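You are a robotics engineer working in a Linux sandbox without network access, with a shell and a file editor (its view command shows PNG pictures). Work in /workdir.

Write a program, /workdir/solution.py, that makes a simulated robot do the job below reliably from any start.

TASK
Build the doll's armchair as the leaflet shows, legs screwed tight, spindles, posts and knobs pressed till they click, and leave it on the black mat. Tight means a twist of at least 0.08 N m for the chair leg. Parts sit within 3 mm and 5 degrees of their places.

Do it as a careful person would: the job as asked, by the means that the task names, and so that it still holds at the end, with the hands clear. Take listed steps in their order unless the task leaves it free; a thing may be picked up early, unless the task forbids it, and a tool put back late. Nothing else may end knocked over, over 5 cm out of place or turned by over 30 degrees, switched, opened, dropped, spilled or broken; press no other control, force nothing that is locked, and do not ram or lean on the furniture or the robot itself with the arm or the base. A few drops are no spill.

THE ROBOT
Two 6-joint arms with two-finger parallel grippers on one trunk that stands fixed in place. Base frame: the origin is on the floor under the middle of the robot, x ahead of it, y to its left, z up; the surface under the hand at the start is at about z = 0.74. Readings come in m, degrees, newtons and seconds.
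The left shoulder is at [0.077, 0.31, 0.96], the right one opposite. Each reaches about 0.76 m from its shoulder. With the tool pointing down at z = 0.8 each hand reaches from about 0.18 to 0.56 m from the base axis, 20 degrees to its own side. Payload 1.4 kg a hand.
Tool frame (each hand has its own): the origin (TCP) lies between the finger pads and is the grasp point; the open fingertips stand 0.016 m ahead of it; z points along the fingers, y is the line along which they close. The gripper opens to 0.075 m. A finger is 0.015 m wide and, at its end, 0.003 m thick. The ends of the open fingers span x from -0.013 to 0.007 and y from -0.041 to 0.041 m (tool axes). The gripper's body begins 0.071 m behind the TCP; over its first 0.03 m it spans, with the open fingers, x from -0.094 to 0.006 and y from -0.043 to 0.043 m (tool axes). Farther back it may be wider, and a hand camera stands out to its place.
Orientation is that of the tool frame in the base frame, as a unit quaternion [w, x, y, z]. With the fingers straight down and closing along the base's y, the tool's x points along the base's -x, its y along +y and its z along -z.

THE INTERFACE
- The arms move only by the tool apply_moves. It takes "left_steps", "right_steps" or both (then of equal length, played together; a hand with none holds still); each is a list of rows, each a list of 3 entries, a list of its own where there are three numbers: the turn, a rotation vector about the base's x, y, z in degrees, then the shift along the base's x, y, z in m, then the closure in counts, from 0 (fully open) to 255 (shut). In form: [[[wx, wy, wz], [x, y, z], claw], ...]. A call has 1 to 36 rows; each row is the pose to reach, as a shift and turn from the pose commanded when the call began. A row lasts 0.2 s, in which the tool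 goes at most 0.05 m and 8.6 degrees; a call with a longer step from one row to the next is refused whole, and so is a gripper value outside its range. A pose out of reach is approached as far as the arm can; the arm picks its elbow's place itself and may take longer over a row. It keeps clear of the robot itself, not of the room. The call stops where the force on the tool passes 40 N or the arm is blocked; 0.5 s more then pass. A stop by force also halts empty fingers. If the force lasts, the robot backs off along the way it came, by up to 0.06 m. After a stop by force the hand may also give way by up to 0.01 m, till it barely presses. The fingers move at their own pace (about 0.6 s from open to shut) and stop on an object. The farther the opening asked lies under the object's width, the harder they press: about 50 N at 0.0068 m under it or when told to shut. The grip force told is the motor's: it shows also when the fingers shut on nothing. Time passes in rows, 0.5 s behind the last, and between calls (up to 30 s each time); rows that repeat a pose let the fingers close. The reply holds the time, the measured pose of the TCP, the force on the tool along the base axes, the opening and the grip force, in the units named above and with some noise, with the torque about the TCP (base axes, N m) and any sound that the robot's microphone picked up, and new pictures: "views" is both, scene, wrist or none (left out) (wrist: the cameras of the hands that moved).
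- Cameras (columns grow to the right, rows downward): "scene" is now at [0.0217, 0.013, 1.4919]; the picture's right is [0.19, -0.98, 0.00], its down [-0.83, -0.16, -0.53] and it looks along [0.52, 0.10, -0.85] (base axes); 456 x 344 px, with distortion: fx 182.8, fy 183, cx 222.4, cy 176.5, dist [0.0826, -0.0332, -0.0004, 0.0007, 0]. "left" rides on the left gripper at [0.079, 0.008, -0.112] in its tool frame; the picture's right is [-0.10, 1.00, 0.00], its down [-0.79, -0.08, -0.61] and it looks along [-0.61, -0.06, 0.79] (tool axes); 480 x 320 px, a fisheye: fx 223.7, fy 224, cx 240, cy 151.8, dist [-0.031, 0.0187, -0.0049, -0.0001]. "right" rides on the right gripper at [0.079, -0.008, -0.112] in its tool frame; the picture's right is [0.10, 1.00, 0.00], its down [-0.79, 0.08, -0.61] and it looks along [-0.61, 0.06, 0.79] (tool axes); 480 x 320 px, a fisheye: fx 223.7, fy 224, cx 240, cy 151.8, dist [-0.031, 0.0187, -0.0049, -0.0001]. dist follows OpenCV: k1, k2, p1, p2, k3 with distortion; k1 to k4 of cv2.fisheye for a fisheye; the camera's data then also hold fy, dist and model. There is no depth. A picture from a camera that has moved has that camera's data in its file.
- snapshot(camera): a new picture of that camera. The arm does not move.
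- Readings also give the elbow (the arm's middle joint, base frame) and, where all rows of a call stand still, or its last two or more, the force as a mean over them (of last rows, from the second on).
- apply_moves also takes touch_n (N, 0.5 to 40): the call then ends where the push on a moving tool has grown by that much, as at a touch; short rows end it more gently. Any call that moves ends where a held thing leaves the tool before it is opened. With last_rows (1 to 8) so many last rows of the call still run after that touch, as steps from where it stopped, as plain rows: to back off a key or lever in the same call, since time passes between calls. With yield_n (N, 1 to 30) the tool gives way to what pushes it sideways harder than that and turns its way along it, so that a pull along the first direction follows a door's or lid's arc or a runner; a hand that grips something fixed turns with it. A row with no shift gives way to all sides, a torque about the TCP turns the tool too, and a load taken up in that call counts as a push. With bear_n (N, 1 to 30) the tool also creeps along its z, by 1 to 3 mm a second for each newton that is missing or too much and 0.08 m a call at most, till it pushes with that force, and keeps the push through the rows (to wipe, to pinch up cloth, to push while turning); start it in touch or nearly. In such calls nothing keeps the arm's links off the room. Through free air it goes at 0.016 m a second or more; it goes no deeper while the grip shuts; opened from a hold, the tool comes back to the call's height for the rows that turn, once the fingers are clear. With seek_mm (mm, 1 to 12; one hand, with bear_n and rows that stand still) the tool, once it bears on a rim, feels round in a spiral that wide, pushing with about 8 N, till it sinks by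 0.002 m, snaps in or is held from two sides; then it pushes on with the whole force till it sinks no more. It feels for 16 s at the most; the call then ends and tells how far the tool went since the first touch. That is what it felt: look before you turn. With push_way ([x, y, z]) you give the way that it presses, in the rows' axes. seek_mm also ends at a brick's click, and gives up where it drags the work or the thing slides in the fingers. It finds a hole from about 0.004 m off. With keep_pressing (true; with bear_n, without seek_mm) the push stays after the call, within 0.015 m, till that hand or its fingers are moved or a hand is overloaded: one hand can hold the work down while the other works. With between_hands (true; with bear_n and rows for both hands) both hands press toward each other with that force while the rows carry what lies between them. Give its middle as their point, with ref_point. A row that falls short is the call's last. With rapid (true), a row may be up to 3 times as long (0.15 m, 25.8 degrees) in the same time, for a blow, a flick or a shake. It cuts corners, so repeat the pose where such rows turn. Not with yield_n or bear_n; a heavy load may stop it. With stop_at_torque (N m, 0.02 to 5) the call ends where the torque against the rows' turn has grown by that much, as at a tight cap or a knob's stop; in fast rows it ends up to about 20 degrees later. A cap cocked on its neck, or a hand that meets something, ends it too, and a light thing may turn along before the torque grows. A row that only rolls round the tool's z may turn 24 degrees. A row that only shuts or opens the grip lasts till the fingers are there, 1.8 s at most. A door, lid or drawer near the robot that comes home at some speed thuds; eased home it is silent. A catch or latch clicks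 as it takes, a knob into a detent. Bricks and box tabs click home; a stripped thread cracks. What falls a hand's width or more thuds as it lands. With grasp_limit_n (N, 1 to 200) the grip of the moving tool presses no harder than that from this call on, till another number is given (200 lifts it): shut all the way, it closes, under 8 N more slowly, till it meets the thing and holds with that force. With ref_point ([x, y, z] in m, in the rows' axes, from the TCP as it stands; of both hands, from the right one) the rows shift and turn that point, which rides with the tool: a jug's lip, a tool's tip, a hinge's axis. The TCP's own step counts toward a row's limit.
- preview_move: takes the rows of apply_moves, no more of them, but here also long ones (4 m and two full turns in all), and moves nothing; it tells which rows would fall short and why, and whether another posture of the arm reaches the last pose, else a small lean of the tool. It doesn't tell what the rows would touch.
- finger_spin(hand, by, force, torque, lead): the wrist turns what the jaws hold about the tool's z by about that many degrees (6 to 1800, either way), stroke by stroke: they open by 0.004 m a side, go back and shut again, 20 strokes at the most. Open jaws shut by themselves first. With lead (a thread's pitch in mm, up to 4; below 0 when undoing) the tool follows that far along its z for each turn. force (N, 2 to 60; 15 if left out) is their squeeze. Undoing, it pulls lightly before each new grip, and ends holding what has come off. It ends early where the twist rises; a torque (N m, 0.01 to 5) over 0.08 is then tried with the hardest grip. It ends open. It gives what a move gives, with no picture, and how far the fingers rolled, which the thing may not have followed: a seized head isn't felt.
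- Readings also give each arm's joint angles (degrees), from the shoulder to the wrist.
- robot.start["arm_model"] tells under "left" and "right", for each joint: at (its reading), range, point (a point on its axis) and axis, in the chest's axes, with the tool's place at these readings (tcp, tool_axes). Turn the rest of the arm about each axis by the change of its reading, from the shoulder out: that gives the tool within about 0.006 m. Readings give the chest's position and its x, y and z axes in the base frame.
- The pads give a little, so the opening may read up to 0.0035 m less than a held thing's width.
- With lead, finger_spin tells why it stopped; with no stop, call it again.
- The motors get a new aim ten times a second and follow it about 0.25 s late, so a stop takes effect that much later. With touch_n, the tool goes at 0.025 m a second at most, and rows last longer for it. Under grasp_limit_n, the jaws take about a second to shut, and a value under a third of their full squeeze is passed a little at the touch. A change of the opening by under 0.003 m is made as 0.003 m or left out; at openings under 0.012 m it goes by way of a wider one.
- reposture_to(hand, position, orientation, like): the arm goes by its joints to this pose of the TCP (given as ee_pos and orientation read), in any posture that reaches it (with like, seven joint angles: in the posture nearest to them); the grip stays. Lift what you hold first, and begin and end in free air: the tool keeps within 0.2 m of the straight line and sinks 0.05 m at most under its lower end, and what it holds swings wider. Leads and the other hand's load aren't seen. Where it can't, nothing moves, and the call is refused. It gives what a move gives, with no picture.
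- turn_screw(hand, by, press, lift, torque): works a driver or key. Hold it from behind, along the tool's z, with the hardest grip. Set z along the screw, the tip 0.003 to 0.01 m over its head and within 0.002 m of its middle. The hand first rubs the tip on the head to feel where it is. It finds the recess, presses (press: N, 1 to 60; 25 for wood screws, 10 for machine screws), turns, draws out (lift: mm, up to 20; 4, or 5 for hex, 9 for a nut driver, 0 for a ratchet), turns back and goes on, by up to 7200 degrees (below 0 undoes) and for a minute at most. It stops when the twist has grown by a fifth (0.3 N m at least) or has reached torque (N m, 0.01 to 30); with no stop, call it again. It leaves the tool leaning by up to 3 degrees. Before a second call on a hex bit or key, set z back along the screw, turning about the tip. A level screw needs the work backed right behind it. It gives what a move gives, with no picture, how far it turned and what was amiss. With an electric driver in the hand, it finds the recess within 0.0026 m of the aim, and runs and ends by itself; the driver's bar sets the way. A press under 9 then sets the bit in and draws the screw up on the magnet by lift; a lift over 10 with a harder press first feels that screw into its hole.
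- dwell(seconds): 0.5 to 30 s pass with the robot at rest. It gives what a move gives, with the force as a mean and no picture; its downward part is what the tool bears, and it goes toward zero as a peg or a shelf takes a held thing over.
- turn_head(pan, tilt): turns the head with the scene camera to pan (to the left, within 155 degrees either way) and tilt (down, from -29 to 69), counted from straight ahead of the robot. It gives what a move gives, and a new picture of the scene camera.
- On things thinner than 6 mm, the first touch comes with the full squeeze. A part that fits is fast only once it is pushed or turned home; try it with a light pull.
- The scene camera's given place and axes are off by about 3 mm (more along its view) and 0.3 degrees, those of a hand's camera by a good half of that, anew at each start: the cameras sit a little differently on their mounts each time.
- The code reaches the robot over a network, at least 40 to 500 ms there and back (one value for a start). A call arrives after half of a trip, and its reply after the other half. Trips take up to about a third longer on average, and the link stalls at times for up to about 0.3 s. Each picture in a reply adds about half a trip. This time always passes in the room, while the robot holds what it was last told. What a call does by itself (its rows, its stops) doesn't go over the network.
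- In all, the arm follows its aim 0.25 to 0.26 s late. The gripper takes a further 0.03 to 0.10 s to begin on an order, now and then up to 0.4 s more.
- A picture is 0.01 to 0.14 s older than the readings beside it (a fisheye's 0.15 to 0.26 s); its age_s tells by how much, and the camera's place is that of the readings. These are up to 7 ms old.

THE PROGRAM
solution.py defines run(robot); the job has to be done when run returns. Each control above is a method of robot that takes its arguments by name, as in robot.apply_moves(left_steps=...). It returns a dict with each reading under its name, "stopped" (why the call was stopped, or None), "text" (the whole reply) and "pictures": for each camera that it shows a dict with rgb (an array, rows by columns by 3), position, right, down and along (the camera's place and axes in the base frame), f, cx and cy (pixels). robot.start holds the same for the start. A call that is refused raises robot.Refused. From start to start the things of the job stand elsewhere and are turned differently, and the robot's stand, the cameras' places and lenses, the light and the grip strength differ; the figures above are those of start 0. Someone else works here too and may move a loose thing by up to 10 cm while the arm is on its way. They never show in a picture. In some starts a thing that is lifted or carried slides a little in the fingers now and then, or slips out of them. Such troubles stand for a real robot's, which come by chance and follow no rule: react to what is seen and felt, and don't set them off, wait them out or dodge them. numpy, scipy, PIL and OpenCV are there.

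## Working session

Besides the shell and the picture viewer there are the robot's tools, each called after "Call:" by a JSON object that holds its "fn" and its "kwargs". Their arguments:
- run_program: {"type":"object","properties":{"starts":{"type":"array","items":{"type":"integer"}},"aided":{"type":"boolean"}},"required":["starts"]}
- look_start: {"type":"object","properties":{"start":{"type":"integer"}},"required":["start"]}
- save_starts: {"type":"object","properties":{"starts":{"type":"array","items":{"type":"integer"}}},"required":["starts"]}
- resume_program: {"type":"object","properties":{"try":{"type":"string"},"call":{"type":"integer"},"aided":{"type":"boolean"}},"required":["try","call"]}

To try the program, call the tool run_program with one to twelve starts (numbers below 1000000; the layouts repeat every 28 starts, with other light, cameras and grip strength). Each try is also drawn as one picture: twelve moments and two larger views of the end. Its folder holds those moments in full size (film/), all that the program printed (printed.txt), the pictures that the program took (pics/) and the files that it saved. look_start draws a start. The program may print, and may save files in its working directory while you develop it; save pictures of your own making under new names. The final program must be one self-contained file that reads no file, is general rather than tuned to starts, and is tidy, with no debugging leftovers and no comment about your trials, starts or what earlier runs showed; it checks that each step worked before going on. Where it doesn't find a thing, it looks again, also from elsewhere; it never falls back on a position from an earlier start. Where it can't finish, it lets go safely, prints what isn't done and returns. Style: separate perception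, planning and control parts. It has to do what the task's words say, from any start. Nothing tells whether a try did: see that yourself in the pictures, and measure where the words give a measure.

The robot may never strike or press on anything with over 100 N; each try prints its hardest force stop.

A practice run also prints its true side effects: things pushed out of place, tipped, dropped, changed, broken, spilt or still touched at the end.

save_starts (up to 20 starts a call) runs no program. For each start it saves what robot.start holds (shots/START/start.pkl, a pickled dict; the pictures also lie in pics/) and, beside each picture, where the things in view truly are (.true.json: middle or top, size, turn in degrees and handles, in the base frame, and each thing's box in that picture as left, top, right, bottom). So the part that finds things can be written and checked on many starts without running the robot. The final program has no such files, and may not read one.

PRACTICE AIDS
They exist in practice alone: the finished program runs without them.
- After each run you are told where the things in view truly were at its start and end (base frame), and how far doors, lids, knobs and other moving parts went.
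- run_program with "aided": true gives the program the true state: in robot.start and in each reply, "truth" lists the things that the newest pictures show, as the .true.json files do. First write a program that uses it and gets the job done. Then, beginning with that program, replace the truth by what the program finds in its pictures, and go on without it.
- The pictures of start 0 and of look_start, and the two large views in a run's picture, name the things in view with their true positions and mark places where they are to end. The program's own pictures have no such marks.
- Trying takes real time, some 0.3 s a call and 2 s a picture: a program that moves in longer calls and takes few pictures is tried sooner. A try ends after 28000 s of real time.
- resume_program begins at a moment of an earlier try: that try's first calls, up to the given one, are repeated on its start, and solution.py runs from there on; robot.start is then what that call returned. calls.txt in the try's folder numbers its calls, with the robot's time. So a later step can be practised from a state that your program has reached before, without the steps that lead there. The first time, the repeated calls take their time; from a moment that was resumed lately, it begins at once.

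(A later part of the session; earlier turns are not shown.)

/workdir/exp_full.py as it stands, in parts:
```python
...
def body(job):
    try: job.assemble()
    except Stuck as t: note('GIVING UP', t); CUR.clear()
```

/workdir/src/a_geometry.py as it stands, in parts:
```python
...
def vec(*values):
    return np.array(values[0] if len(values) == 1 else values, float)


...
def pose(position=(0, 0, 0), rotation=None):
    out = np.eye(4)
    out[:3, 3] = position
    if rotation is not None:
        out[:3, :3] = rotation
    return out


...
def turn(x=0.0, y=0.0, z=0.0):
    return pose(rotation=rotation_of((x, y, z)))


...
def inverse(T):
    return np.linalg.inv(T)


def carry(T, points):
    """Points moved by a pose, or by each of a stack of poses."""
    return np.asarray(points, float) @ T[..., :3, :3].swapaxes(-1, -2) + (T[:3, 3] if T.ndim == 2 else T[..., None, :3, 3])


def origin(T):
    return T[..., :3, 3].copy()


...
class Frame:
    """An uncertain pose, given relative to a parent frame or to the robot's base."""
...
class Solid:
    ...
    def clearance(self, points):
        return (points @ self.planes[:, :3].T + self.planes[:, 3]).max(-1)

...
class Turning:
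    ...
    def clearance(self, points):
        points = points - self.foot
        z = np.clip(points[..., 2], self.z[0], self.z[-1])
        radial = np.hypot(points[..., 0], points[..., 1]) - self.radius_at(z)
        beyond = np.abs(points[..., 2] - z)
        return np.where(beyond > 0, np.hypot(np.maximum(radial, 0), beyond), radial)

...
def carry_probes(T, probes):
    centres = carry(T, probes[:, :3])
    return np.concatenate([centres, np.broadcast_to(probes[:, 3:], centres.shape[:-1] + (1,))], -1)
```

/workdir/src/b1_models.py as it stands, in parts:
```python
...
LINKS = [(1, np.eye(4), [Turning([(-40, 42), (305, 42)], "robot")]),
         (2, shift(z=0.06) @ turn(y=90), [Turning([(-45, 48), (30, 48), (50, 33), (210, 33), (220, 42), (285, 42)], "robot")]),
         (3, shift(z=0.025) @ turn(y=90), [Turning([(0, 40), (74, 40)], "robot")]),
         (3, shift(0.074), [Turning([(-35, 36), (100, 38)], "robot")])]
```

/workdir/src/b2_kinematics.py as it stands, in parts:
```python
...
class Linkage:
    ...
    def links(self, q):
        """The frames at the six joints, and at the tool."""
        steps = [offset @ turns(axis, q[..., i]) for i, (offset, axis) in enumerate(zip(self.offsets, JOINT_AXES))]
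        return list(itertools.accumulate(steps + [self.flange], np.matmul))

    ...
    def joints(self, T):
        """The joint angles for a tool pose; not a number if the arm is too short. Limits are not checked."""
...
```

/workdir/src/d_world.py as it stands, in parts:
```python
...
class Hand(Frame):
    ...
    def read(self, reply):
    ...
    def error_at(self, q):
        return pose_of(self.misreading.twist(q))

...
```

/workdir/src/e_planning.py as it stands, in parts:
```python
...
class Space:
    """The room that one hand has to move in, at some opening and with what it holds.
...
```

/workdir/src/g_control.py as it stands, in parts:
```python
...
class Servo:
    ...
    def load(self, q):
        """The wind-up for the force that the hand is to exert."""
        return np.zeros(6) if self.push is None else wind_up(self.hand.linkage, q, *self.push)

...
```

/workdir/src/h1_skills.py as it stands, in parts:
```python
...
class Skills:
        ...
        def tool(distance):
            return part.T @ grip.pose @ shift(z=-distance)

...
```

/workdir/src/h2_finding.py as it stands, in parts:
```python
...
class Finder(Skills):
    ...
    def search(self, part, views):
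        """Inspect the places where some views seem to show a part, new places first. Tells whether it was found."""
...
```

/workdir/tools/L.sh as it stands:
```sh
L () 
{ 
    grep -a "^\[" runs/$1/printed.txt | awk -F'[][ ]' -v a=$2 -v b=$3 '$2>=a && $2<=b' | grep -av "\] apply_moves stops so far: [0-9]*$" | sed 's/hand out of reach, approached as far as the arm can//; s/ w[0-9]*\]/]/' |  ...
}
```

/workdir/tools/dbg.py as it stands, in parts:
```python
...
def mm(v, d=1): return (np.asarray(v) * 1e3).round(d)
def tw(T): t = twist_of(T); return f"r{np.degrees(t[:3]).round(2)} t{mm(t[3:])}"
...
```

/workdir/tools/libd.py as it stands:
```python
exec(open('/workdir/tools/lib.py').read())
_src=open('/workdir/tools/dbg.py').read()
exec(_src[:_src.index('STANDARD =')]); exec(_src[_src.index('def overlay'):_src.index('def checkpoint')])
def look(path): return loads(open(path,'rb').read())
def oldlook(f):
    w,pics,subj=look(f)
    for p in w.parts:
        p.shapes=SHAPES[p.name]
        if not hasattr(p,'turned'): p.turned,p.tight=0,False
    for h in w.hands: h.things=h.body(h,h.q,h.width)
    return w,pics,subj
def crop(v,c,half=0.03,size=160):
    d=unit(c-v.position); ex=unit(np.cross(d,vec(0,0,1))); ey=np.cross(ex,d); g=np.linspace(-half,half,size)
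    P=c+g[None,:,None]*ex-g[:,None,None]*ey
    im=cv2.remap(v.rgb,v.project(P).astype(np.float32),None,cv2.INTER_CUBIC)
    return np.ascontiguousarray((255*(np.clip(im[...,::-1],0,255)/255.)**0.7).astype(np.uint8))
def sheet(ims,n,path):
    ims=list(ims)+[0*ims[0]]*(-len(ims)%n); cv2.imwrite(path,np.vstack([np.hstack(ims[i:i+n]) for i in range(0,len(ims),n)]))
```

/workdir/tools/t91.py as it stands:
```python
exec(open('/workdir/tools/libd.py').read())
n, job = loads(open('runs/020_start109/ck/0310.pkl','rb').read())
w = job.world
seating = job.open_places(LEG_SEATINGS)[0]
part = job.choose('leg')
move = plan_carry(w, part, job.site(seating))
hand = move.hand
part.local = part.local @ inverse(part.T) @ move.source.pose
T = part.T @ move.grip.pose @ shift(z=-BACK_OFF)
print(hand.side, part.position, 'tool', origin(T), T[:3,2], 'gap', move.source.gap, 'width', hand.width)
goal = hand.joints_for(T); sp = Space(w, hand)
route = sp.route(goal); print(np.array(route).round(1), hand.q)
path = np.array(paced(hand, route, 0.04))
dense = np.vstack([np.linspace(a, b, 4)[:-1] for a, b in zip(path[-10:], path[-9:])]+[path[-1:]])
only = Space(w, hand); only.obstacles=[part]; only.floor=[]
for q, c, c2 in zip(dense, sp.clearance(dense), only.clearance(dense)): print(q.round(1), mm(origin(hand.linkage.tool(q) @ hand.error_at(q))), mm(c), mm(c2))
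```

```bash
cd /workdir && export OMP_NUM_THREADS=1 && cat src/b1_models.py | cut -c1-190; grep -n "class Turning" -A42 src/a_geometry.py
```

```text
# ======================================================================================
# Models of the kit, the workplace and the hands. Shapes are in millimetres.
# Every part goes on along its own -z. The seat's origin is the middle of its top; x runs to its back.
# ======================================================================================

TABLE = 0.74
MAT_TOP = TABLE + 0.002
MAT_SIDE = 0.25
BENCH_SPAN = vec([(-0.225, -0.48), (0.48, 0.48)])

# Log ratios of red to green and of green to blue, and a quarter of the log brightness, all against the bench.
TINTS = {"bench": (0, 0, 0), "mat": (0.18, -0.22, -0.1), "border": (0.38, 0.1, 0.11), "rack": (0.41, 0.13, 0.03),
         "paper": (0.24, -0.17, 0.05), "maple": (0.36, 0.1, 0.07), "cherry": (0.63, 0.11, 0.03),
         "walnut": (0.52, 0.14, -0.11), "robot": (0.19, -0.16, -0.15), "steel": (0.23, -0.18, 0.08),
         "gold": (0.33, -0.02, 0.2)}


def millimetres(*values):
    return vec(*values) / 1000


def through(x, y, bottom, top, radius):
    return [Hole(x, y, top, radius, 1), Hole(x, y, bottom, radius, -1)]


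STUDS = mirrored([(-55.5, 64), (58.5, 64)])
SPINDLE_HOLES = [(53, 30), (53, 0), (53, -30)]
TALL_POST_HOLES = mirrored([(53, 64)])
SHORT_POST_HOLES = mirrored([(-35, 64)])
POST_FOOT = [(0, 3.7), (12, 3.7), (12.01, 8.9), (18, 8.9), (21.5, 6.3), (28, 8.1), (36, 9), (44, 8.5), (56.5, 6.2), (62, 8.4), (66, 8.8)]

SHAPES = {
    "seat": [Board(mirrored([(-75, 71.5), (-63.3, 84), (64.6, 80), (75, 69.6)]), -18, 0, "cherry")]
    + [Turning([(-29, 2), (-18, 2)], "steel", (x, y, 0)) for x, y in STUDS]
    + [Hole(x, y, 0, 3.1, 1) for x, y in SPINDLE_HOLES] + [Hole(x, y, 0, 4.2, 1) for x, y in TALL_POST_HOLES + SHORT_POST_HOLES],
    "leg": [Turning([(0, 11.8), (20, 11.6), (24.5, 8.2), (29.5, 10.2), (35, 8.2), (44, 10.1), (52, 11.7), (60, 11.9),
                     (72, 9.8), (83, 7.6), (87, 9), (100, 6.7)], "maple")],
    "spindle": [Turning([(0, 2.5), (12, 2.5), (12.01, 4.7), (22, 5.6), (28, 4.3), (45, 5.9), (60, 6.4), (72, 5.9), (90, 4.2),
                         (97, 5.2), (104, 4.3), (125, 3.7), (145, 3.1), (145.01, 2.6), (156, 2.6)], "walnut")],
    "tall post": [Turning(POST_FOOT + [(66.01, 6), (146, 6), (146.01, 4), (184, 4)], "maple")],
    "short post": [Turning(POST_FOOT + [(66.01, 4), (82, 4)], "maple")],
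    "arm": [Board(mirrored([(-63.7, 8), (-56, 15), (56.5, 12.6), (63.7, 7)]), 0, 14, "cherry")]
    + through(-39.5, 0, 0, 14, 4.3) + through(48.5, 0, 0, 14, 6.2),
    "crest": [Board(mirrored([(-10, 76.3), (-6.3, 80), (6.3, 80), (10, 76.3)]), 0, 26, "cherry")]
    + through(0, 64, 0, 26, 4.4) + through(0, -64, 0, 26, 4.4) + [Inlay(x, 18, 86, 6) for x in (-10, 10)],
    "knob": [Turning([(0, 8), (3, 9.1), (7, 9.5), (11, 9.3), (15, 8.3), (19, 5.9), (24, 1.8)], "walnut"), Hole(0, 0, 0, 4.5, -1)],
}

# The least turn about its z that leaves a part as it was; zero for a turned part.
SYMMETRY = {name: 0 if isinstance(shapes[0], Turning) else 180 if name == "crest" else 360 for name, shapes in SHAPES.items()}


class Seating(NamedTuple):
    """A place on the chair: what goes there, its pose when home, and the heights above that at which it may catch on a rim."""
    name: str
    pose: np.ndarray
    mouths: np.ndarray


def seatings(name, places, height, *mouths, turned=0):
    return [Seating(name, pose(millimetres(x, y, height)) @ turn(x=turned), millimetres(mouths)) for x, y in places]


LEG_SEATINGS = seatings("leg", STUDS, -18, 11, turned=180)
UPPER_SEATINGS = [seatings("spindle", SPINDLE_HOLES, -12, 12), seatings("tall post", TALL_POST_HOLES, -12, 12),
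                  seatings("short post", SHORT_POST_HOLES, -12, 12), seatings("arm", mirrored([(4.5, 64)]), 54, 118, 80, 16),
                  seatings("crest", [(53, 0)], 134, 38, 10), seatings("knob", TALL_POST_HOLES, 160, 12)]


def lying(name, foot, head):
    """The pose of a turned part that rests on its side, touching at two heights of its profile."""
    shape = SHAPES[name][0]
    (low, high), (wide, narrow) = millimetres(foot, head), shape.radius_at(millimetres(foot, head))
    return on_table(name, turn(y=90 + math.degrees(math.atan2(wide - narrow, high - low))))


def resting(balls, middle, T):
    """Something made of balls and turned like this, resting on the plane z = 0 with its middle over the origin."""
    balls = carry_probes(T, balls)
    return shift(*-carry(T, middle)[:2], -(balls[:, 2] - balls[:, 3]).min()) @ T


def on_table(name, T):
    return resting(SHAPES[name][0].probes, SHAPES[name][0].centre, T)


# The ways in which each part can lie on the bench, and how far the chair has turned over when it lies on its side.
SIDE_ANGLE = 96.0
RESTS = {"leg": [lying("leg", 5, 60), on_table("leg", np.eye(4))],
         "spindle": [lying("spindle", 60, 97)],
         "tall post": [lying("tall post", 66, 146), lying("tall post", 36, 66)],
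         "short post": [lying("short post", 16, 66)],
         "arm": [on_table("arm", np.eye(4)), on_table("arm", turn(x=90))],
         "crest": [on_table("crest", turn(y=angle)) for angle in (0, 90, -90, 180)],
         "knob": [lying("knob", 6, 9), on_table("knob", np.eye(4)), on_table("knob", turn(y=110))]}

# A rack: its middle from the mat's middle, its size, the height of the rods' feet, their pitch, and the rods.
RACKS = [((110, 256), (52, 221, 28), 6, 56, ["leg"] * 4),
         ((0, -235), (36, 128, 20), 8, 46, ["spindle"] * 3),
         ((110, -260), (44, 188, 20), 8, 48, ["tall post"] * 2 + ["short post"] * 2)]

MAT = [Board(oblong(250, 250), 0, 2, "mat")]
CHAIR_ROOM = [Turning([(0, 120), (100, 135), (190, 135), (200, 115), (300, 115)], None)]
BENCH = [Board(mirrored([(-210.5, 464.5), (465, 464.5)]), -1, 0, "bench")]
BENCH_BORDER = [Board(mirrored([(-225, 480), (480, 480)]), -30, -0.2, "border")]
BEYOND_BENCH = [Board(mirrored([(-225, 495), (480, 495)]), -2, -0.4, "border"), Board(mirrored([(-270, 540), (480, 540)]), -2, -0.6, "bench")]
NEIGHBOURS = [Board([(x, side * y) for x in (-300, 700) for y in (545, 1000)], -30, 30, None) for side in (1, -1)]
LEAFLET = [Solid(millimetres(mirrored([(0, 212, 0), (152, 212, 263), (170, 212, 0)])), "paper")]
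PEDESTAL = [Board(mirrored([(-70, 405), (157, 405)]), 600, 893, "robot"), Turning([(893, 40), (1450, 25)], "robot", (-40, 0, 0))]


def finger_shapes(side):
    """One finger, in the tool's axes, with its pad in the plane y = 0."""
    knuckle = [(5, -0.5, -8), (5, 6.9, -8), (-22, -0.5, -8), (-22, 6.9, -8)]
    root = [(x, y, -50.7) for x in (5, -65) for y in (3.3, 24.5)]
    tip = [(x, y, 16) for x in (5, -5.3) for y in (0, 2.9)] + [(-13.3, 0, 7.7), (-13.3, 3.9, 7.7)]
    carrier = [(x, y, z) for x in (5, -90) for y in (3.3, 25) for z in (-58, -71)]
    return [Solid(millimetres(corners) * (1, side, 1), "robot") for corners in (tip + knuckle, knuckle + root, root + carrier)]


FINGERS = {side: finger_shapes(side) for side in (1, -1)}
HOUSING = [Board(mirrored([(-94, 43), (6, 43)]), -92, -63, "robot"), Turning([(-200, 30), (-92, 30)], "robot", (-44, 0, 0))]
CAMERA = [Board(mirrored([(64, 22), (98, 22)]), -135, -100, "robot"), Board(mirrored([(-20, 12), (64, 12)]), -135, -112, "robot")]

# The arm's links: the number of the joint that carries each, its place there, and its shapes.
LINKS = [(1, np.eye(4), [Turning([(-40, 42), (305, 42)], "robot")]),
         (2, shift(z=0.06) @ turn(y=90), [Turning([(-45, 48), (30, 48), (50, 33), (210, 33), (220, 42), (285, 42)], "robot")]),
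         (3, shift(z=0.025) @ turn(y=90), [Turning([(0, 40), (74, 40)], "robot")]),
         (3, shift(0.074), [Turning([(-35, 36), (100, 38)], "robot")])]
236:class Turning:
237-    """A lathe-turned solid about a z axis; the profile lists (z, radius) in millimetres."""
238-
239-    def __init__(self, profile, material, foot=(0, 0, 0)):
240-        self.z, self.r = vec(profile).T / 1000
241-        self.material, self.foot = material, vec(foot) / 1000
242-        self.centre = self.foot + (0, 0, (self.z[0] + self.z[-1]) / 2)
243-        self.radius = math.hypot((self.z[-1] - self.z[0]) / 2, self.r.max())
244-
245-    def radius_at(self, z):
246-        return np.interp(z, self.z, self.r, left=-1, right=-1)
247-
248-    def range_along(self, eye, rays):
249-        eye = eye - self.foot
250-        level = (rays[:, :2] ** 2).sum(1) + 1e-12
251-        nearest = -(rays[:, :2] @ eye[:2]) / level
252-        climb = np.where(np.abs(rays[:, 2]) < 1e-9, 1e-9, rays[:, 2])
253-        ends = np.sort((self.z[[0, -1]] - eye[2]) / climb[:, None], axis=1)
254-        half = self.r.max() / np.sqrt(level)
255-        first, last = np.maximum(nearest - half, ends[:, 0]), np.minimum(nearest + half, ends[:, 1])
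256-        ranges = first[:, None] + (last - first)[:, None] * np.linspace(0.01, 0.99, 11)
257-        points = eye + rays[:, None] * ranges[..., None]
258-        inside = np.hypot(points[..., 0], points[..., 1]) < self.radius_at(points[..., 2])
259-        return np.where(inside & (last > first)[:, None] & (ranges > 0), ranges, np.inf).min(1)
260-
261-    def clearance(self, points):
262-        points = points - self.foot
263-        z = np.clip(points[..., 2], self.z[0], self.z[-1])
264-        radial = np.hypot(points[..., 0], points[..., 1]) - self.radius_at(z)
265-        beyond = np.abs(points[..., 2] - z)
266-        return np.where(beyond > 0, np.hypot(np.maximum(radial, 0), beyond), radial)
267-
268-    @cached_property
269-    def probes(self):
270-        z = np.linspace(self.z[0], self.z[-1], int((self.z[-1] - self.z[0]) / 0.004) + 2)
271-        radii = np.minimum(self.radius_at(z), np.minimum(z - z[0], z[-1] - z) + 0.001)
272-        rims = [(self.r[end] * math.cos(a), self.r[end] * math.sin(a), self.z[end], 0)
273-                for end in (0, -1) for a in np.arange(8) * np.pi / 4]
274-        return np.vstack([np.c_[0 * z, 0 * z, z, radii], rims]) + np.r_[self.foot, 0]
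275-
276-    def outline(self, eye, pitch):
277-        eye = eye - self.foot
278-        step = 0.7 * pitch * length(eye + self.foot - self.centre)
```

```bash
cd /workdir && export OMP_NUM_THREADS=1 && cat >> tools/t91.py <<'EOF'
print('reverse')
for q in dense[-10:]:
    T = hand.linkage.tool(q) @ hand.error_at(q)
    things = hand.body(Frame(T), q, hand.width)[:4]
    P = carry_probes(part.T, part.probes)
    print(mm(origin(T)), [float(mm((t.clearance(P[:, :3]) - P[:, 3]).min())) for t in things], 'leg top in tool', mm(carry(inverse(T) @ part.T, vec(0,0,0.1))))
print(len(sp.groups[0]), mm(sp.groups[0][:40]))
EOF
python3 tools/t91.py | sed -n '/reverse/,$p'; grep -n "class Solid" -A45 src/a_geometry.py
```

```text
reverse
[453.4 411.  875.9] [37.4, 65.3, 93.2, 130.2] leg top in tool [-4.  64.4 31.9]
[450.9 420.8 871.9] [26.8, 56.6, 89.8, 126.8] leg top in tool [-6.6 53.7 28.6]
[448.1 430.6 868. ] [16.0, 48.3, 86.3, 123.3] leg top in tool [-8.7 43.  25.1]
[445.  440.3 864. ] [5.1, 38.9, 82.7, 119.7] leg top in tool [-10.4  32.2  21.4]
[442.8 446.7 861.3] [2.0, 32.0, 80.1, 117.1] leg top in tool [-11.2  25.1  18.9]
[440.5 453.1 858.7] [0.5, 26.1, 77.5, 114.5] leg top in tool [-11.8  17.9  16.3]
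[438.  459.4 856. ] [1.1, 21.0, 74.9, 111.9] leg top in tool [-12.2  10.7  13.6]
[436.7 462.6 854.6] [4.6, 18.3, 73.5, 110.5] leg top in tool [-12.3   7.2  12.3]
[435.4 465.7 853.3] [8.0, 14.6, 72.2, 109.2] leg top in tool [-12.4   3.6  10.9]
[434.  468.8 852. ] [11.5, 11.5, 70.8, 107.8] leg top in tool [-12.4   0.    9.5]
764 [[  5.   19.7  16.    0.2]
 [  5.   22.6  16.    0.2]
 [ -5.3  19.7  16.    0.2]
 [ -5.3  22.6  16.    0.2]
 [-13.3  19.7   7.7   0.1]
 [-13.3  23.6   7.7   0.2]
 [  5.   19.2  -8.    0. ]
 [  5.   26.6  -8.    0.2]
 [-22.   19.2  -8.    0.3]
 [-22.   26.6  -8.    0.5]
 [-14.4  19.6   5.7   0.2]
 [-16.6  19.5   1.8   0.2]
 [-17.6  19.4  -0.1   0.2]
 [-19.8  19.3  -4.1   0.2]
 [-12.3  19.7   8.7   0.1]
 [-12.5  19.6   6.9   0.1]
 [ -8.3  19.7  12.9   0.1]
 [-14.4  24.    5.7   0.3]
 [-16.6  24.7   1.8   0.3]
 [-17.6  25.1  -0.1   0.3]
 [-19.8  25.8  -4.1   0.4]
 [-12.3  23.5   8.7   0.2]
 [-12.5  24.    6.9   0.2]
 [ -8.3  23.   12.9   0.2]
 [-17.5  26.6  -8.    0.4]
 [-10.7  26.6  -8.    0.3]
 [ -6.2  26.6  -8.    0.3]
 [ -1.7  26.6  -8.    0.2]
 [ -4.   21.7  -8.    0.1]
 [ -1.8  21.7  -8.    0.1]
 [-17.5  21.7  -8.    0.3]
 [-10.7  21.7  -8.    0.2]
 [ -5.8  19.6  12.    0.1]
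 [-17.   19.3  -4.    0.2]
 [-10.5  19.4   2.    0.1]
 [ -5.5  19.5   6.    0. ]
 [-12.5  19.3  -4.    0.1]
 [ -1.9  19.5   8.    0. ]
 [ -6.   19.4   2.    0. ]
 [ -1.   19.5   6.    0. ]]
146:class Solid:
147-    """A convex solid, given by its corners."""
148-
149-    def __init__(self, corners, material=None):
150-        self.corners, self.material = vec(corners), material
151-        self.hull = ConvexHull(self.corners)
152-        self.planes = np.unique(self.hull.equations.round(7), axis=0)
153-        self.centre = (self.corners.min(0) + self.corners.max(0)) / 2
154-        self.radius = np.linalg.norm(self.corners - self.centre, axis=1).max()
155-
156-    def range_along(self, eye, rays):
157-        """Distance from the eye at which each ray enters the solid; infinite if it misses."""
158-        height = self.planes[:, :3] @ eye + self.planes[:, 3]
159-        rate = rays @ self.planes[:, :3].T
160-        crossing = -height / np.where(np.abs(rate) < 1e-9, 1e-9, rate)
161-        enter = np.where(rate < 0, crossing, 0).max(1)
162-        leave = np.where(rate >= 0, crossing, np.inf).min(1)
163-        return np.where(enter < leave, enter, np.inf)
164-
165-    def clearance(self, points):
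166-        return (points @ self.planes[:, :3].T + self.planes[:, 3]).max(-1)
167-
168-    @cached_property
169-    def probes(self):
170-        """Balls (x, y, z, radius) that stand for the solid in tests for collisions."""
171-        pitch = max(0.005, self.radius / 6)
172-        points = [self.corners]
173-        for a, b, c in self.corners[self.hull.simplices]:
174-            n = int(2 * max(length(b - a), length(c - a)) / pitch) + 1
175-            points.append([a + (b - a) * i / n + (c - a) * j / n for i in range(n + 1) for j in range(n + 1 - i)])
176-        points = np.vstack(points)
177-        kept = np.unique(np.round(points / pitch), axis=0, return_index=True)[1]
178-        points = points[np.union1d(kept, np.arange(len(self.corners)))]
179-        return np.c_[points, np.zeros(len(points))]
180-
181-    def outline(self, eye, pitch):
182-        """Points along the edges that the eye sees, about pitch radians apart, and the edges' directions."""
183-        seen = self.hull.equations @ np.r_[eye, 1] > 0
184-        rim = zip(*np.nonzero(seen[:, None] & ~seen[self.hull.neighbors]))
185-        return [line_samples(*self.corners[np.delete(self.hull.simplices[face], k)], eye, pitch) for face, k in rim]
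186-
187-
188-def line_samples(a, b, eye, pitch):
189-    count = int(length(b - a) / (pitch * min(length(a - eye), length((a + b) / 2 - eye), length(b - eye))) + 0.5)
190-    points = a + np.outer((np.arange(count) + 0.5) / max(count, 1), b - a)
191-    return points, np.tile(unit(b - a), (count, 1))
```

View /workdir/runs/020_start109/look/0314.jpg

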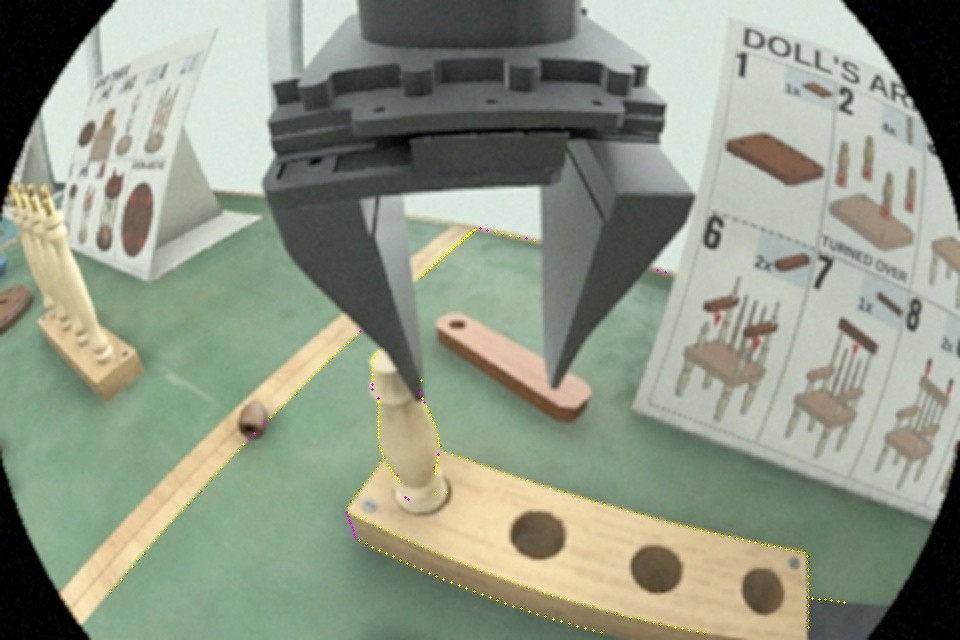

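```bash
cd /workdir && export OMP_NUM_THREADS=1 && cat >> tools/t91.py <<'EOF'
print('errors'); print(tw(hand.error_at(hand.q))); print(tw(hand.error_at(goal)))
qs = np.tile(goal, (10, 1))
t=time.time(); [hand.error_at(qs) for _ in range(50)]; print('err', (time.time()-t)/50)
t=time.time(); [sp.clearance(qs) for _ in range(50)]; print('clear', (time.time()-t)/50)
EOF
python3 tools/t91.py | sed -n '/errors/,$p'
cat > tools/t92.py <<'EOF'
exec(open('/workdir/tools/libd.py').read())
w, pics, subj = look('runs/020_start109/look/0694.pkl')
log = {e[0]: e for e in pickle.load(open('runs/020_start109/log.pkl','rb'))}
for h in w.hands:
    h.q = log[696][4][h.side][1]; h.local = h.linkage.tool(h.q) @ h.error_at(h.q); h.width = log[696][3][h.side+'_gripper_width']; h.things = h.body(h, h.q, h.width)
hand = w.hands[1]
n, c, kw, r, s = log[697]
base = hand.linkage.tool(log[696][4]['right'][0])
sp = Space(w, hand)
for i, (rv, sh, claw) in enumerate(kw['right_steps'], 1):
    T = pose(origin(base) + sh, turn(*rv)[:3,:3] @ base[:3,:3]); q = hand.linkage.joints(T)
    true = T @ hand.error_at(q)
    per = []
    for t in sp.obstacles + sp.floor:
        d = min([clearance(carry_probes(true[None], g), [t], 0.05)[0] for g in sp.groups] + [clearance(carry_probes(hand.linkage.links(q[None])[j] @ p, sh_[0].probes), [t], 0.05)[0] for j, p, sh_ in LINKS[1:]])
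        per.append((round(d*1e3,1), t.name))
    print(i, q.round(0), mm(origin(true),0), 'old', mm(sp.clearance(q[None])), 'new', mm(sp.clearance(q[None], true[None])), sorted(per)[:3])
print('stopped at', log[697][4]['right'][1])
print(where if 0 else [(p.name, p.state, mm(p.middle,0).tolist()) for p in w.parts])
EOF
python3 tools/t92.py | tail -22
```

```text
errors
r[0.22 3.42 0.78] t[ 6.  17.3 -2.8]
r[-0.03  3.85  0.8 ] t[ 2.4 -9.8  3.9]
err 0.00032509803771972655
clear 0.007448091506958008
11 [-18.   7.  91.  48.  23. -26.] [ 460. -385. 1034.] old [30.] new [30.] [(np.float64(50.0), 'arm'), (np.float64(50.0), 'arm'), (np.float64(50.0), 'border')]
12 [-15.  10.  89.  46.  24. -27.] [ 481. -364. 1030.] old [30.] new [30.] [(np.float64(50.0), 'arm'), (np.float64(50.0), 'arm'), (np.float64(50.0), 'border')]
13 [-12.  13.  86.  45.  25. -27.] [ 500. -341. 1026.] old [30.] new [30.] [(np.float64(50.0), 'arm'), (np.float64(50.0), 'arm'), (np.float64(50.0), 'border')]
14 [ -9.  16.  84.  44.  26. -28.] [ 518. -316. 1020.] old [30.] new [30.] [(np.float64(50.0), 'arm'), (np.float64(50.0), 'arm'), (np.float64(50.0), 'border')]
15 [ -5.  19.  81.  43.  28. -29.] [ 534. -290. 1014.] old [30.] new [30.] [(np.float64(50.0), 'arm'), (np.float64(50.0), 'arm'), (np.float64(50.0), 'border')]
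16 [ -2.  23.  79.  41.  28. -30.] [ 548. -263. 1003.] old [30.] new [30.] [(np.float64(50.0), 'arm'), (np.float64(50.0), 'arm'), (np.float64(50.0), 'border')]
17 [  1.  26.  77.  40.  29. -30.] [ 559. -235.  990.] old [30.] new [30.] [(np.float64(50.0), 'arm'), (np.float64(50.0), 'arm'), (np.float64(50.0), 'border')]
18 [  4.  30.  76.  38.  30. -31.] [ 569. -206.  977.] old [30.] new [30.] [(np.float64(50.0), 'arm'), (np.float64(50.0), 'arm'), (np.float64(50.0), 'border')]
19 [  7.  33.  74.  37.  31. -32.] [ 576. -176.  963.] old [30.] new [30.] [(np.float64(50.0), 'arm'), (np.float64(50.0), 'arm'), (np.float64(50.0), 'border')]
20 [ 10.  36.  72.  35.  31. -33.] [ 581. -145.  948.] old [30.] new [30.] [(np.float64(50.0), 'arm'), (np.float64(50.0), 'arm'), (np.float64(50.0), 'border')]
21 [ 13.  40.  70.  33.  32. -34.] [ 583. -113.  932.] old [30.] new [30.] [(np.float64(50.0), 'arm'), (np.float64(50.0), 'arm'), (np.float64(50.0), 'border')]
22 [ 17.  43.  68.  32.  33. -34.] [582. -81. 916.] old [28.3] new [30.] [(np.float64(32.4), 'leaflet'), (np.float64(50.0), 'arm'), (np.float64(50.0), 'arm')]
23 [ 20.  47.  66.  30.  33. -35.] [579. -49. 899.] old [13.1] new [5.5] [(np.float64(5.5), 'leaflet'), (np.float64(50.0), 'arm'), (np.float64(50.0), 'arm')]
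24 [ 23.  50.  64.  29.  34. -36.] [572. -16. 881.] old [14.2] new [3.9] [(np.float64(3.9), 'leaflet'), (np.float64(50.0), 'arm'), (np.float64(50.0), 'arm')]
25 [ 26.  53.  62.  27.  35. -37.] [563.  16. 863.] old [17.4] new [6.5] [(np.float64(6.5), 'leaflet'), (np.float64(50.0), 'arm'), (np.float64(50.0), 'arm')]
26 [ 29.  57.  60.  26.  36. -38.] [551.  47. 844.] old [22.9] new [11.3] [(np.float64(11.3), 'leaflet'), (np.float64(50.0), 'arm'), (np.float64(50.0), 'arm')]
27 [ 32.  60.  58.  24.  36. -38.] [537.  77. 825.] old [23.6] new [18.2] [(np.float64(18.2), 'leaflet'), (np.float64(50.0), 'arm'), (np.float64(50.0), 'arm')]
28 [ 35.  64.  56.  23.  37. -39.] [519. 107. 806.] old [23.6] new [12.1] [(np.float64(12.1), 'leaflet'), (np.float64(32.3), 'rack'), (np.float64(37.3), 'arm')]
29 [ 37.  66.  55.  22.  38. -40.] [506. 125. 792.] old [17.5] new [12.7] [(np.float64(12.7), 'leaflet'), (np.float64(18.2), 'rack'), (np.float64(24.0), 'arm')]
30 [ 38.  67.  54.  21.  38. -40.] [499. 134. 786.] old [7.5] new [13.4] [(np.float64(13.4), 'leaflet'), (np.float64(15.6), 'rack'), (np.float64(16.6), 'seat')]
stopped at [ 20.82    46.3053  67.3781  28.7921  32.5381 -34.6102]
[('seat', 'loose', [339.0, 125.0, 851.0]), ('arm', 'loose', [499.0, 174.0, 747.0]), ('arm', 'loose', [575.0, 483.0, 747.0]), ('crest', 'loose', [298.0, -265.0, 753.0]), ('knob', 'loose', [323.0, 351.0, 749.0]), ('knob', 'loose', [455.0, 602.0, 749.0]), ('leg', 'mounted', [309.0, 206.0, 792.0]), ('leg', 'mounted', [423.0, 147.0, 792.0]), ('leg', 'mounted', [257.0, 105.0, 792.0]), ('leg', 'mounted', [371.0, 46.0, 792.0]), ('spindle', 'mounted', [337.0, 185.0, 926.0]), ('spindle', 'mounted', [363.0, 172.0, 926.0]), ('spindle', 'mounted', [390.0, 158.0, 926.0]), ('tall post', 'mounted', [307.0, 201.0, 940.0]), ('tall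 post', 'mounted', [420.0, 142.0, 940.0]), ('short post', 'mounted', [266.0, 123.0, 889.0]), ('short post', 'mounted', [380.0, 64.0, 889.0])]
```

```bash
cd /workdir && cat > /tmp/m.py <<'EOF'
import re,glob,numpy as np
for f in sorted(glob.glob('runs/020_*/printed.txt')+glob.glob('runs/018_*/printed.txt')):
    L=open(f,errors='ignore').read().split('\n')
    for i,l in enumerate(L):
        m=re.search(r'^\[(\d+).*?\] (left|right) \[.*q (\[.*?\]).*miss \[(.*?)\]',l)
        if m:
            v=np.array(m[4].split(),float); d=np.linalg.norm(v)
            if d>8.5:
                nxt=next((x for x in L[i+1:] if '##' in x),'')
                print(f[5:17],m[1],m[2],m[3],v,'|',nxt.split('##')[-1][:50])
EOF
python3 /tmp/m.py | wc -l; python3 /tmp/m.py | grep -v "screwed\|landed\|scrubbed" | cut -c1-150 | head -70
```

```text
113
018_start56/ 47 right [ 26.  65.  53.  32.  22. -48.] [-3.4 -1.5 -7.8] |   put down arm loose [ 0.321 -0.211  0.747] x90 z[
018_start56/ 389 left [-67.  61.  48.  66.  55.  71.] [ 4.7 -4.  25.8] |  TROUBLE the seat is not where it should be look <
018_start56/ 393 left [-65.  48.  72.  42.  48.  80.] [ 6.9 -3.3 34.9] |  TROUBLE the seat is not where it should be look <
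018_start58/ 401 right [36. 51. 63. 30. 32. 48.] [ 5.4 -2.9  8.4] |   chair r[-98.16  38.4  105.9 ] t[368.3 101.6 818.
018_start58/ 426 left [-39.  30.  78.  74.   0.  83.] [ 4.  25.3  8.3] |  TROUBLE the seat is not where it should be check 
018_start58/ 667 right [ 52.  36.  70.  39. -14.  16.] [-3.7 -1.2 -7.6] |  mounted short post
018_start58/ 958 left [-13.   1. 143. -55. -45.  -3.] [-4.1 -1.2 -9.1] |  TROUBLE the knob is not home verify < insert < mo
018_start58/ 1002 left [-46.  -7. 125.  -5.  33. -16.] [-1.6 -0.4 -8.4] |  TROUBLE the knob is not home verify < insert < mo
018_start58/ 1029 left [-43.  18.  71.  59.  30. -39.] [ -4.1   2.3 -13.6] |  TROUBLE the knob is not home verify < insert < mo
018_start58/ 1056 right [ 46.  28.  58.  56. -19.  17.] [-5.5  0.4 -7.7] |  GIVING UP the knob is not home
018_start60/ 78 right [ 30.  75.  22.  90. -17.  98.] [ -3.5  -2.6 -10.6] |  TROUBLE the leg is not where it should be look < 
018_start60/ 979 left [-14.  10. 130. -47. -44.  -2.] [ 0.3  0.5 -8.6] |  TROUBLE the knob is not home verify < insert < mo
018_start60/ 1026 left [-51.  15. 124. -46.  54.  -2.] [-1.1 -0.1 -9.6] |  TROUBLE the knob is not home verify < insert < mo
018_start60/ 1050 left [ -9.  20. 119. -45. -64.   0.] [ 0.1  0.7 -8.9] |  TROUBLE the knob is not home verify < insert < mo
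018_start60/ 1096 left [-33.  -0. 123. -16.   4.  -4.] [-1.9  1.  -8.7] |  GIVING UP the knob is not home
018_start61/ 840 left [-40.  -6. 145. -56.  -6.   2.] [ -1.7   0.3 -12.2] |  TROUBLE the knob is not home verify < insert < mo
018_start61/ 870 right [ 40.   9.  83.  46. -17.  21.] [-4.7  1.  -9.5] |  TROUBLE the knob is not home verify < insert < mo
018_start61/ 903 right [34. 18. 79. 41. -3.  5.] [6.2 5.4 2.4] |    push 2.1610121599455967 knob pins [[7.3, 1.8, 1
018_start61/ 917 right [35. 13. 77. 51. -4.  5.] [ -5.   -0.9 -11.1] |  TROUBLE the knob is not home verify < insert < mo
018_start61/ 954 left [ 28.  13. 137.  24.  -0. -14.] [ 7.7  3.7 -3.9] |   put down knob loose [0.328 0.244 0.749] x150 z[ 
018_start62/ 520 right [39. 26. 76. 29.  5. -1.] [-1.1 -2.6 -9.9] |  TROUBLE the tall post is not home verify < insert
018_start62/ 524 right [38. 17. 81. 34.  6. -1.] [-0.2 -3.4 -8.3] |   took left  tall post held [0.512 0.094 0.941] x-
018_start62/ 615 right [50. 42. 62. 36. -1.  7.] [ -1.3  -3.7 -10.7] |  mounted short post
018_start62/ 790 left [-32.  -7. 146. -50.  15.   0.] [-2.2 -0.7 -9.5] |  TROUBLE the knob is not home verify < insert < mo
018_start62/ 798 left [-34.  24.  61.  58.  32. -39.] [4.9 4.6 6.8] |   took left  knob held [0.51  0.094 1.035] x15 z[ 
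018_start62/ 909 right [38.  5. 90. 41.  7. -2.] [ -4.9  -4.4 -13.9] |  TROUBLE the knob is not home verify < insert < mo
018_start62/ 934 right [ 35. -15. 135. -16.  12.  -0.] [-3.  -1.4 -8.4] |  TROUBLE the knob is not home verify < insert < mo
018_start63/ 965 left [-43.  12. 128. -47.  27.   4.] [-0.2  0.8 -8.6] |  TROUBLE the knob is not home verify < insert < mo
018_start63/ 1004 left [ 10.  56.  67.  60.  -1. -15.] [-3.3 -0.5 -9. ] |   engaged 12.0 knob pins [[0.1, -1.0, 3.5]] tilt [
018_start63/ 1028 left [-63.  16. 125. -51.  47.   3.] [ 0.5  0.7 -9.6] |  TROUBLE the knob is not home verify < insert < mo
018_start67/ 391 left [-33.  24. 108.  18.  -5.   1.] [ 1.9 -4.8  8. ] |   chair r[-152.27   95.98    0.14] t[338.4  77.3 7
018_start67/ 936 right [ 45.  27.  60.  57.  21. -22.] [ 0.5 -4.5 -8.1] |  TROUBLE the knob is not home verify < insert < mo
018_start67/ 961 right [54. 22. 66. 50. -5.  7.] [-3.  -5.2 -8.4] |  TROUBLE the knob is not home verify < insert < mo
018_start67/ 969 right [ 70.  18. 114. -40. -55.   7.] [ 0.5  1.6 10.9] |   took right  knob held [0.392 0.123 1.036] x15 z[
018_start67/ 971 right [ 66.  21. 109. -38. -51.   7.] [-0.4  1.7  9.6] |   took right  knob held [0.392 0.123 1.036] x15 z[
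018_start68/ 863 left [-21. -11. 153. -54.   5.   4.] [-1.4 -0.2 -9.3] |  TROUBLE the knob is not home verify < insert < mo
018_start69/ 906 right [44. 16. 74. 47. -9. 11.] [-3.8 -3.1 -9.8] |  TROUBLE the knob is not home verify < insert < mo
018_start69/ 964 left [-52. -33. 164. -41.   8.   0.] [ -0.6   0.1 -10. ] |  TROUBLE the knob is not home verify < insert < mo
018_start71/ 411 left [-64.  49.  75.  40.  58.  67.] [-0.5 -4.8 12.1] |  TROUBLE the seat is not where it should be look <
018_start71/ 414 left [-64.  49.  76.  37.  59.  68.] [ 1.3 -6.4 22.4] |  TROUBLE the seat is not where it should be look <
018_start71/ 609 right [ 31.  24.  79.  32.  24. -17.] [-1.4 -1.8 -9.3] |  mounted tall post
018_start71/ 672 right [48. 30. 80. 34.  1.  4.] [-3.2 -4.9 -9.7] |  mounted short post
018_start71/ 903 left [-33.  -6. 144. -50. -26.  -0.] [ -1.8   1.1 -11. ] |  TROUBLE the knob is not home verify < insert < mo
018_start72/ 427 left [-72.  61.  54.  61.  65.  62.] [ 0.1 -4.7 22.8] |  TROUBLE the seat is not where it should be look <
018_start72/ 431 left [-71.  52.  71.  43.  62.  70.] [ 3.2 -2.  34.4] |  TROUBLE the seat is not where it should be look <
018_start72/ 470 right [ 70.  38. 103.  24. -60. -62.] [-0.   1.5 10.4] |   chair r[-45.12  90.15 -95.73] t[423.3  31.8 825.
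018_start72/ 907 left [-45.   8. 133. -54.  30.  -3.] [ -0.7   1.3 -11.1] |  TROUBLE the knob is not home verify < insert < mo
018_start72/ 996 left [  7.  56.  72.  16.   8. -10.] [-1.  -0.5 -8.7] |   put down knob loose [0.57  0.385 0.749] x-90 z[-
018_start72/ 1040 left [-30.  11. 128. -52. -45.  -3.] [ -1.7   0.7 -11.4] |  TROUBLE the knob is not home verify < insert < mo
018_start72/ 1089 right [ 15. -19. 137.  -9.  28.  -6.] [-3.2 -2.5 -8.3] |  TROUBLE the knob is not home verify < insert < mo
018_start81/ 962 left [-11. -24. 159. -48. -36.  -2.] [ -2.9   1.  -10.9] |  TROUBLE the knob is not home verify < insert < mo
018_start81/ 994 left [-42.  -0.  93.  51.  25. -33.] [ -9.6   1.6 -14.4] |  TROUBLE the knob is not home verify < insert < mo
020_start101 155 left [-20.  46.  83.  16.  24. -24.] [-3.2  0.9 -8.7] |   engaged 11.0 leg pins [[-0.4, 0.5, 5.2]] tilt [0
020_start101 241 left [-11.  51.  67.  36.  13. -20.] [-2.7  0.8 -9.9] |   engaged 11.0 leg pins [[0.0, 1.5, 5.9]] tilt [0.
020_start101 330 left [-3. 49. 72. 32.  2. -1.] [-3.1 -0.4 -9.9] |   engaged 11.0 leg pins [[1.1, -0.3, 5.2]] tilt [ 
020_start101 423 left [-42.  59.  45.  41.   2.  42.] [ -2.    2.1 -12.4] |   chair r[-78.82  37.72 -38.29] t[468.7 -64.6 825.
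020_start101 432 left [-65.  75.  39.  28.  68.  70.] [-1.1 -1.9 10.4] |   chair r[-78.82  37.72 -38.29] t[468.7 -64.6 825.
020_start104 829 left [-32.   9. 123. -33. -44.  11.] [  0.7  -2.  -14.3] |  TROUBLE the knob is not home verify < insert < mo
020_start105 318 left [ 2. 46. 73. 44.  2.  2.] [-4.1 -0.2 -8.2] |   engaged 11.0 leg pins [[0.1, 0.2, 3.6]] tilt [-0
020_start106 466 left [-43.  33.  89.  72.  -3.  52.] [ 5.2 -0.7  7. ] |   chair r[84.58 13.28 11.4 ] t[387.9 106.6 826. ]
020_start106 478 left [  6.  17. 119.  58. -67.  73.] [7.9 1.5 6.4] |   chair r[84.58 13.28 11.4 ] t[387.9 106.6 826. ]
020_start106 515 left [-49.  38.  77.  40. -11.  25.] [ -4.3   4.  -13.7] |   took left  spindle held [ 0.377 -0.1    0.826] x
020_start106 585 right [ 41.  29.  74.  39.  23. -23.] [ 0.4 -0.2  8.8] |    push 19.0 spindle pins [[1.3, -0.9, -0.0]] tilt
020_start106 680 right [ 56.  37.  69.  44.  10. -12.] [0.  1.7 9.7] |    push 19.0 short post pins [[-2.3, 0.6, -9.1]] t
020_start106 841 left [-33.   3. 110.  46.  19. -28.] [-10.2   6.7  -3.2] |   engaged 16.0 arm pins [[-40.2, 0.8, 7.7], [47.8,
020_start106 882 left [-23.  20.  68.  73. -33.  57.] [-9.7  3.6 -2.7] |   engaged 38.0 crest pins [[1.5, 62.8, 33.7], [1.7
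020_start106 898 left [-19.  15.  74.  74. -34.  63.] [-10.1   2.    4.2] |  mounted crest
020_start109 315 left [27. 28. 98. 33. -8. -4.] [ 14.7 -24.1  19. ] |  TROUBLE the leg is not where it should be check_g
020_start109 317 left [27. 30. 98. 31. -9. -5.] [ 15.1 -26.2  33.1] |  TROUBLE the leg is not where it should be check_g
020_start109 325 left [27. 27. 97. 35. -7. -4.] [  3.7   5.2 -13.2] |   took left  leg held [0.446 0.477 0.797] x0 z[-0.
```

```bash
cd /workdir && . tools/L.sh; L 020_start84 738 762 200
```

```text
[738 1692s] right [ 0.4366 -0.0442  1.053 ] q [ 28.  24.  63.  62.  30. -43.] lag [-0.3 -0.9 -0.5  0.2  0.6 -0.4] F [ 0.3  0.3 -1.8] M [-0.01 -0.03 -0.06] w 31.2 miss [0.5 0.1 0.7] [ 0.1 -0.   0.1]
[740 1692s] look 0.84/607 0.81/591 | l  r[-0.    0.02  0.03] t[-0.1  0.1  0.1] | r  r[-0.03  0.18 -0.08] t[-1.   0.6 -1.1] | crest 0.82 r[ 0.23 -0.52  0.13] t[-0.1  1.2 -0.3] | seat 0.80 r[ 0.17  0.12
[740 1692s] CHECKPOINT ## mounted crest
[743 1701s] look 0.82/170 | l  r[-0.26  0.03 -0.04] t[0.4 1.3 1. ] | knob 0.62 r[-0.27 -0.    0.  ] t[-0.   0.4 -0. ]
[744 1703s] left [0.6507 0.3284 0.7862] q [  4.  64.  56.  27.   0. -12.] lag [-0.3  0.8 -0.5 -0.  -0.4  0.2] F [-6.6 -0.7  0.7] M [ 0.02 -0.03  0.03] w 38.8 miss [-1.2  1.2  2.1] [-0.1  0.1  0.2]
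[745 1703s] look 0.88/183 | l  r[-0.03  0.04  0.1 ] t[0.4 0.7 0.2] | knob 0.61 r[-1.    0.01  0.  ] t[-0.   0.1 -0.3]
[746 1707s] left [0.6697 0.3276 0.7632] q [  4.  73.  45.  29.   1. -13.] lag [-0.2  0.8 -0.5  0.5  0.4 -0.1] F [-8.1 -0.6 -0.1] M [-0.03 -0.05 -0.02] w 38.8 miss [ 1.2 -0.5  2.3] [-0.  -0.4  0. ]
[747 1708s]   settle True [ 0.8 -0.6  1.4]
[748 1712s] ## TROUBLE the knob is not where it should be check_grip < take < take_as_planned < pick_up < bring < mount < persist
[752 1720s] left [0.6383 0.3252 0.7986] q [  4.  60.  61.  27.   1. -13.] lag [-0.3 -1.4  1.2 -0.9  0.1 -0.4] F [ 6.9  0.  -1.5] M [0.04 0.02 0.02] w 30.0 miss [ 0.  -0.2 -5.1] [ 0.1  0.3 -0. ]
[754 1723s] look 0.97/579 | l  r[ 0.06  0.13 -0.14] t[ 0.7 -2.3 -0. ]
[754 1723s] identify 0.92 knob loose [0.682 0.304 0.749] x-67 z[-0.37  0.87 -0.34]
[757 1729s] look 0.01/120 | l  r[-0.04 -0.09  0.01] t[-0.8  0.3 -0.5]
[757 1729s] identify 0.89 knob loose [0.716 0.306 0.749] x-81 z[-0.14  0.93 -0.34]
[757 1729s] ##  inspect [0.675 0.328 0.749] True knob loose [0.716 0.306 0.749] x-81 z[-0.14  0.93 -0.34]
[757 1729s] ## TROUBLE no way to bring the knob to its place plan_carry < bring < mount < persist
[759 1734s] ## TROUBLE no way to bring the knob to its place plan_carry < bring < mount < persist
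[761 1737s] ## TROUBLE no way to bring the knob to its place plan_carry < bring < mount < persist
```

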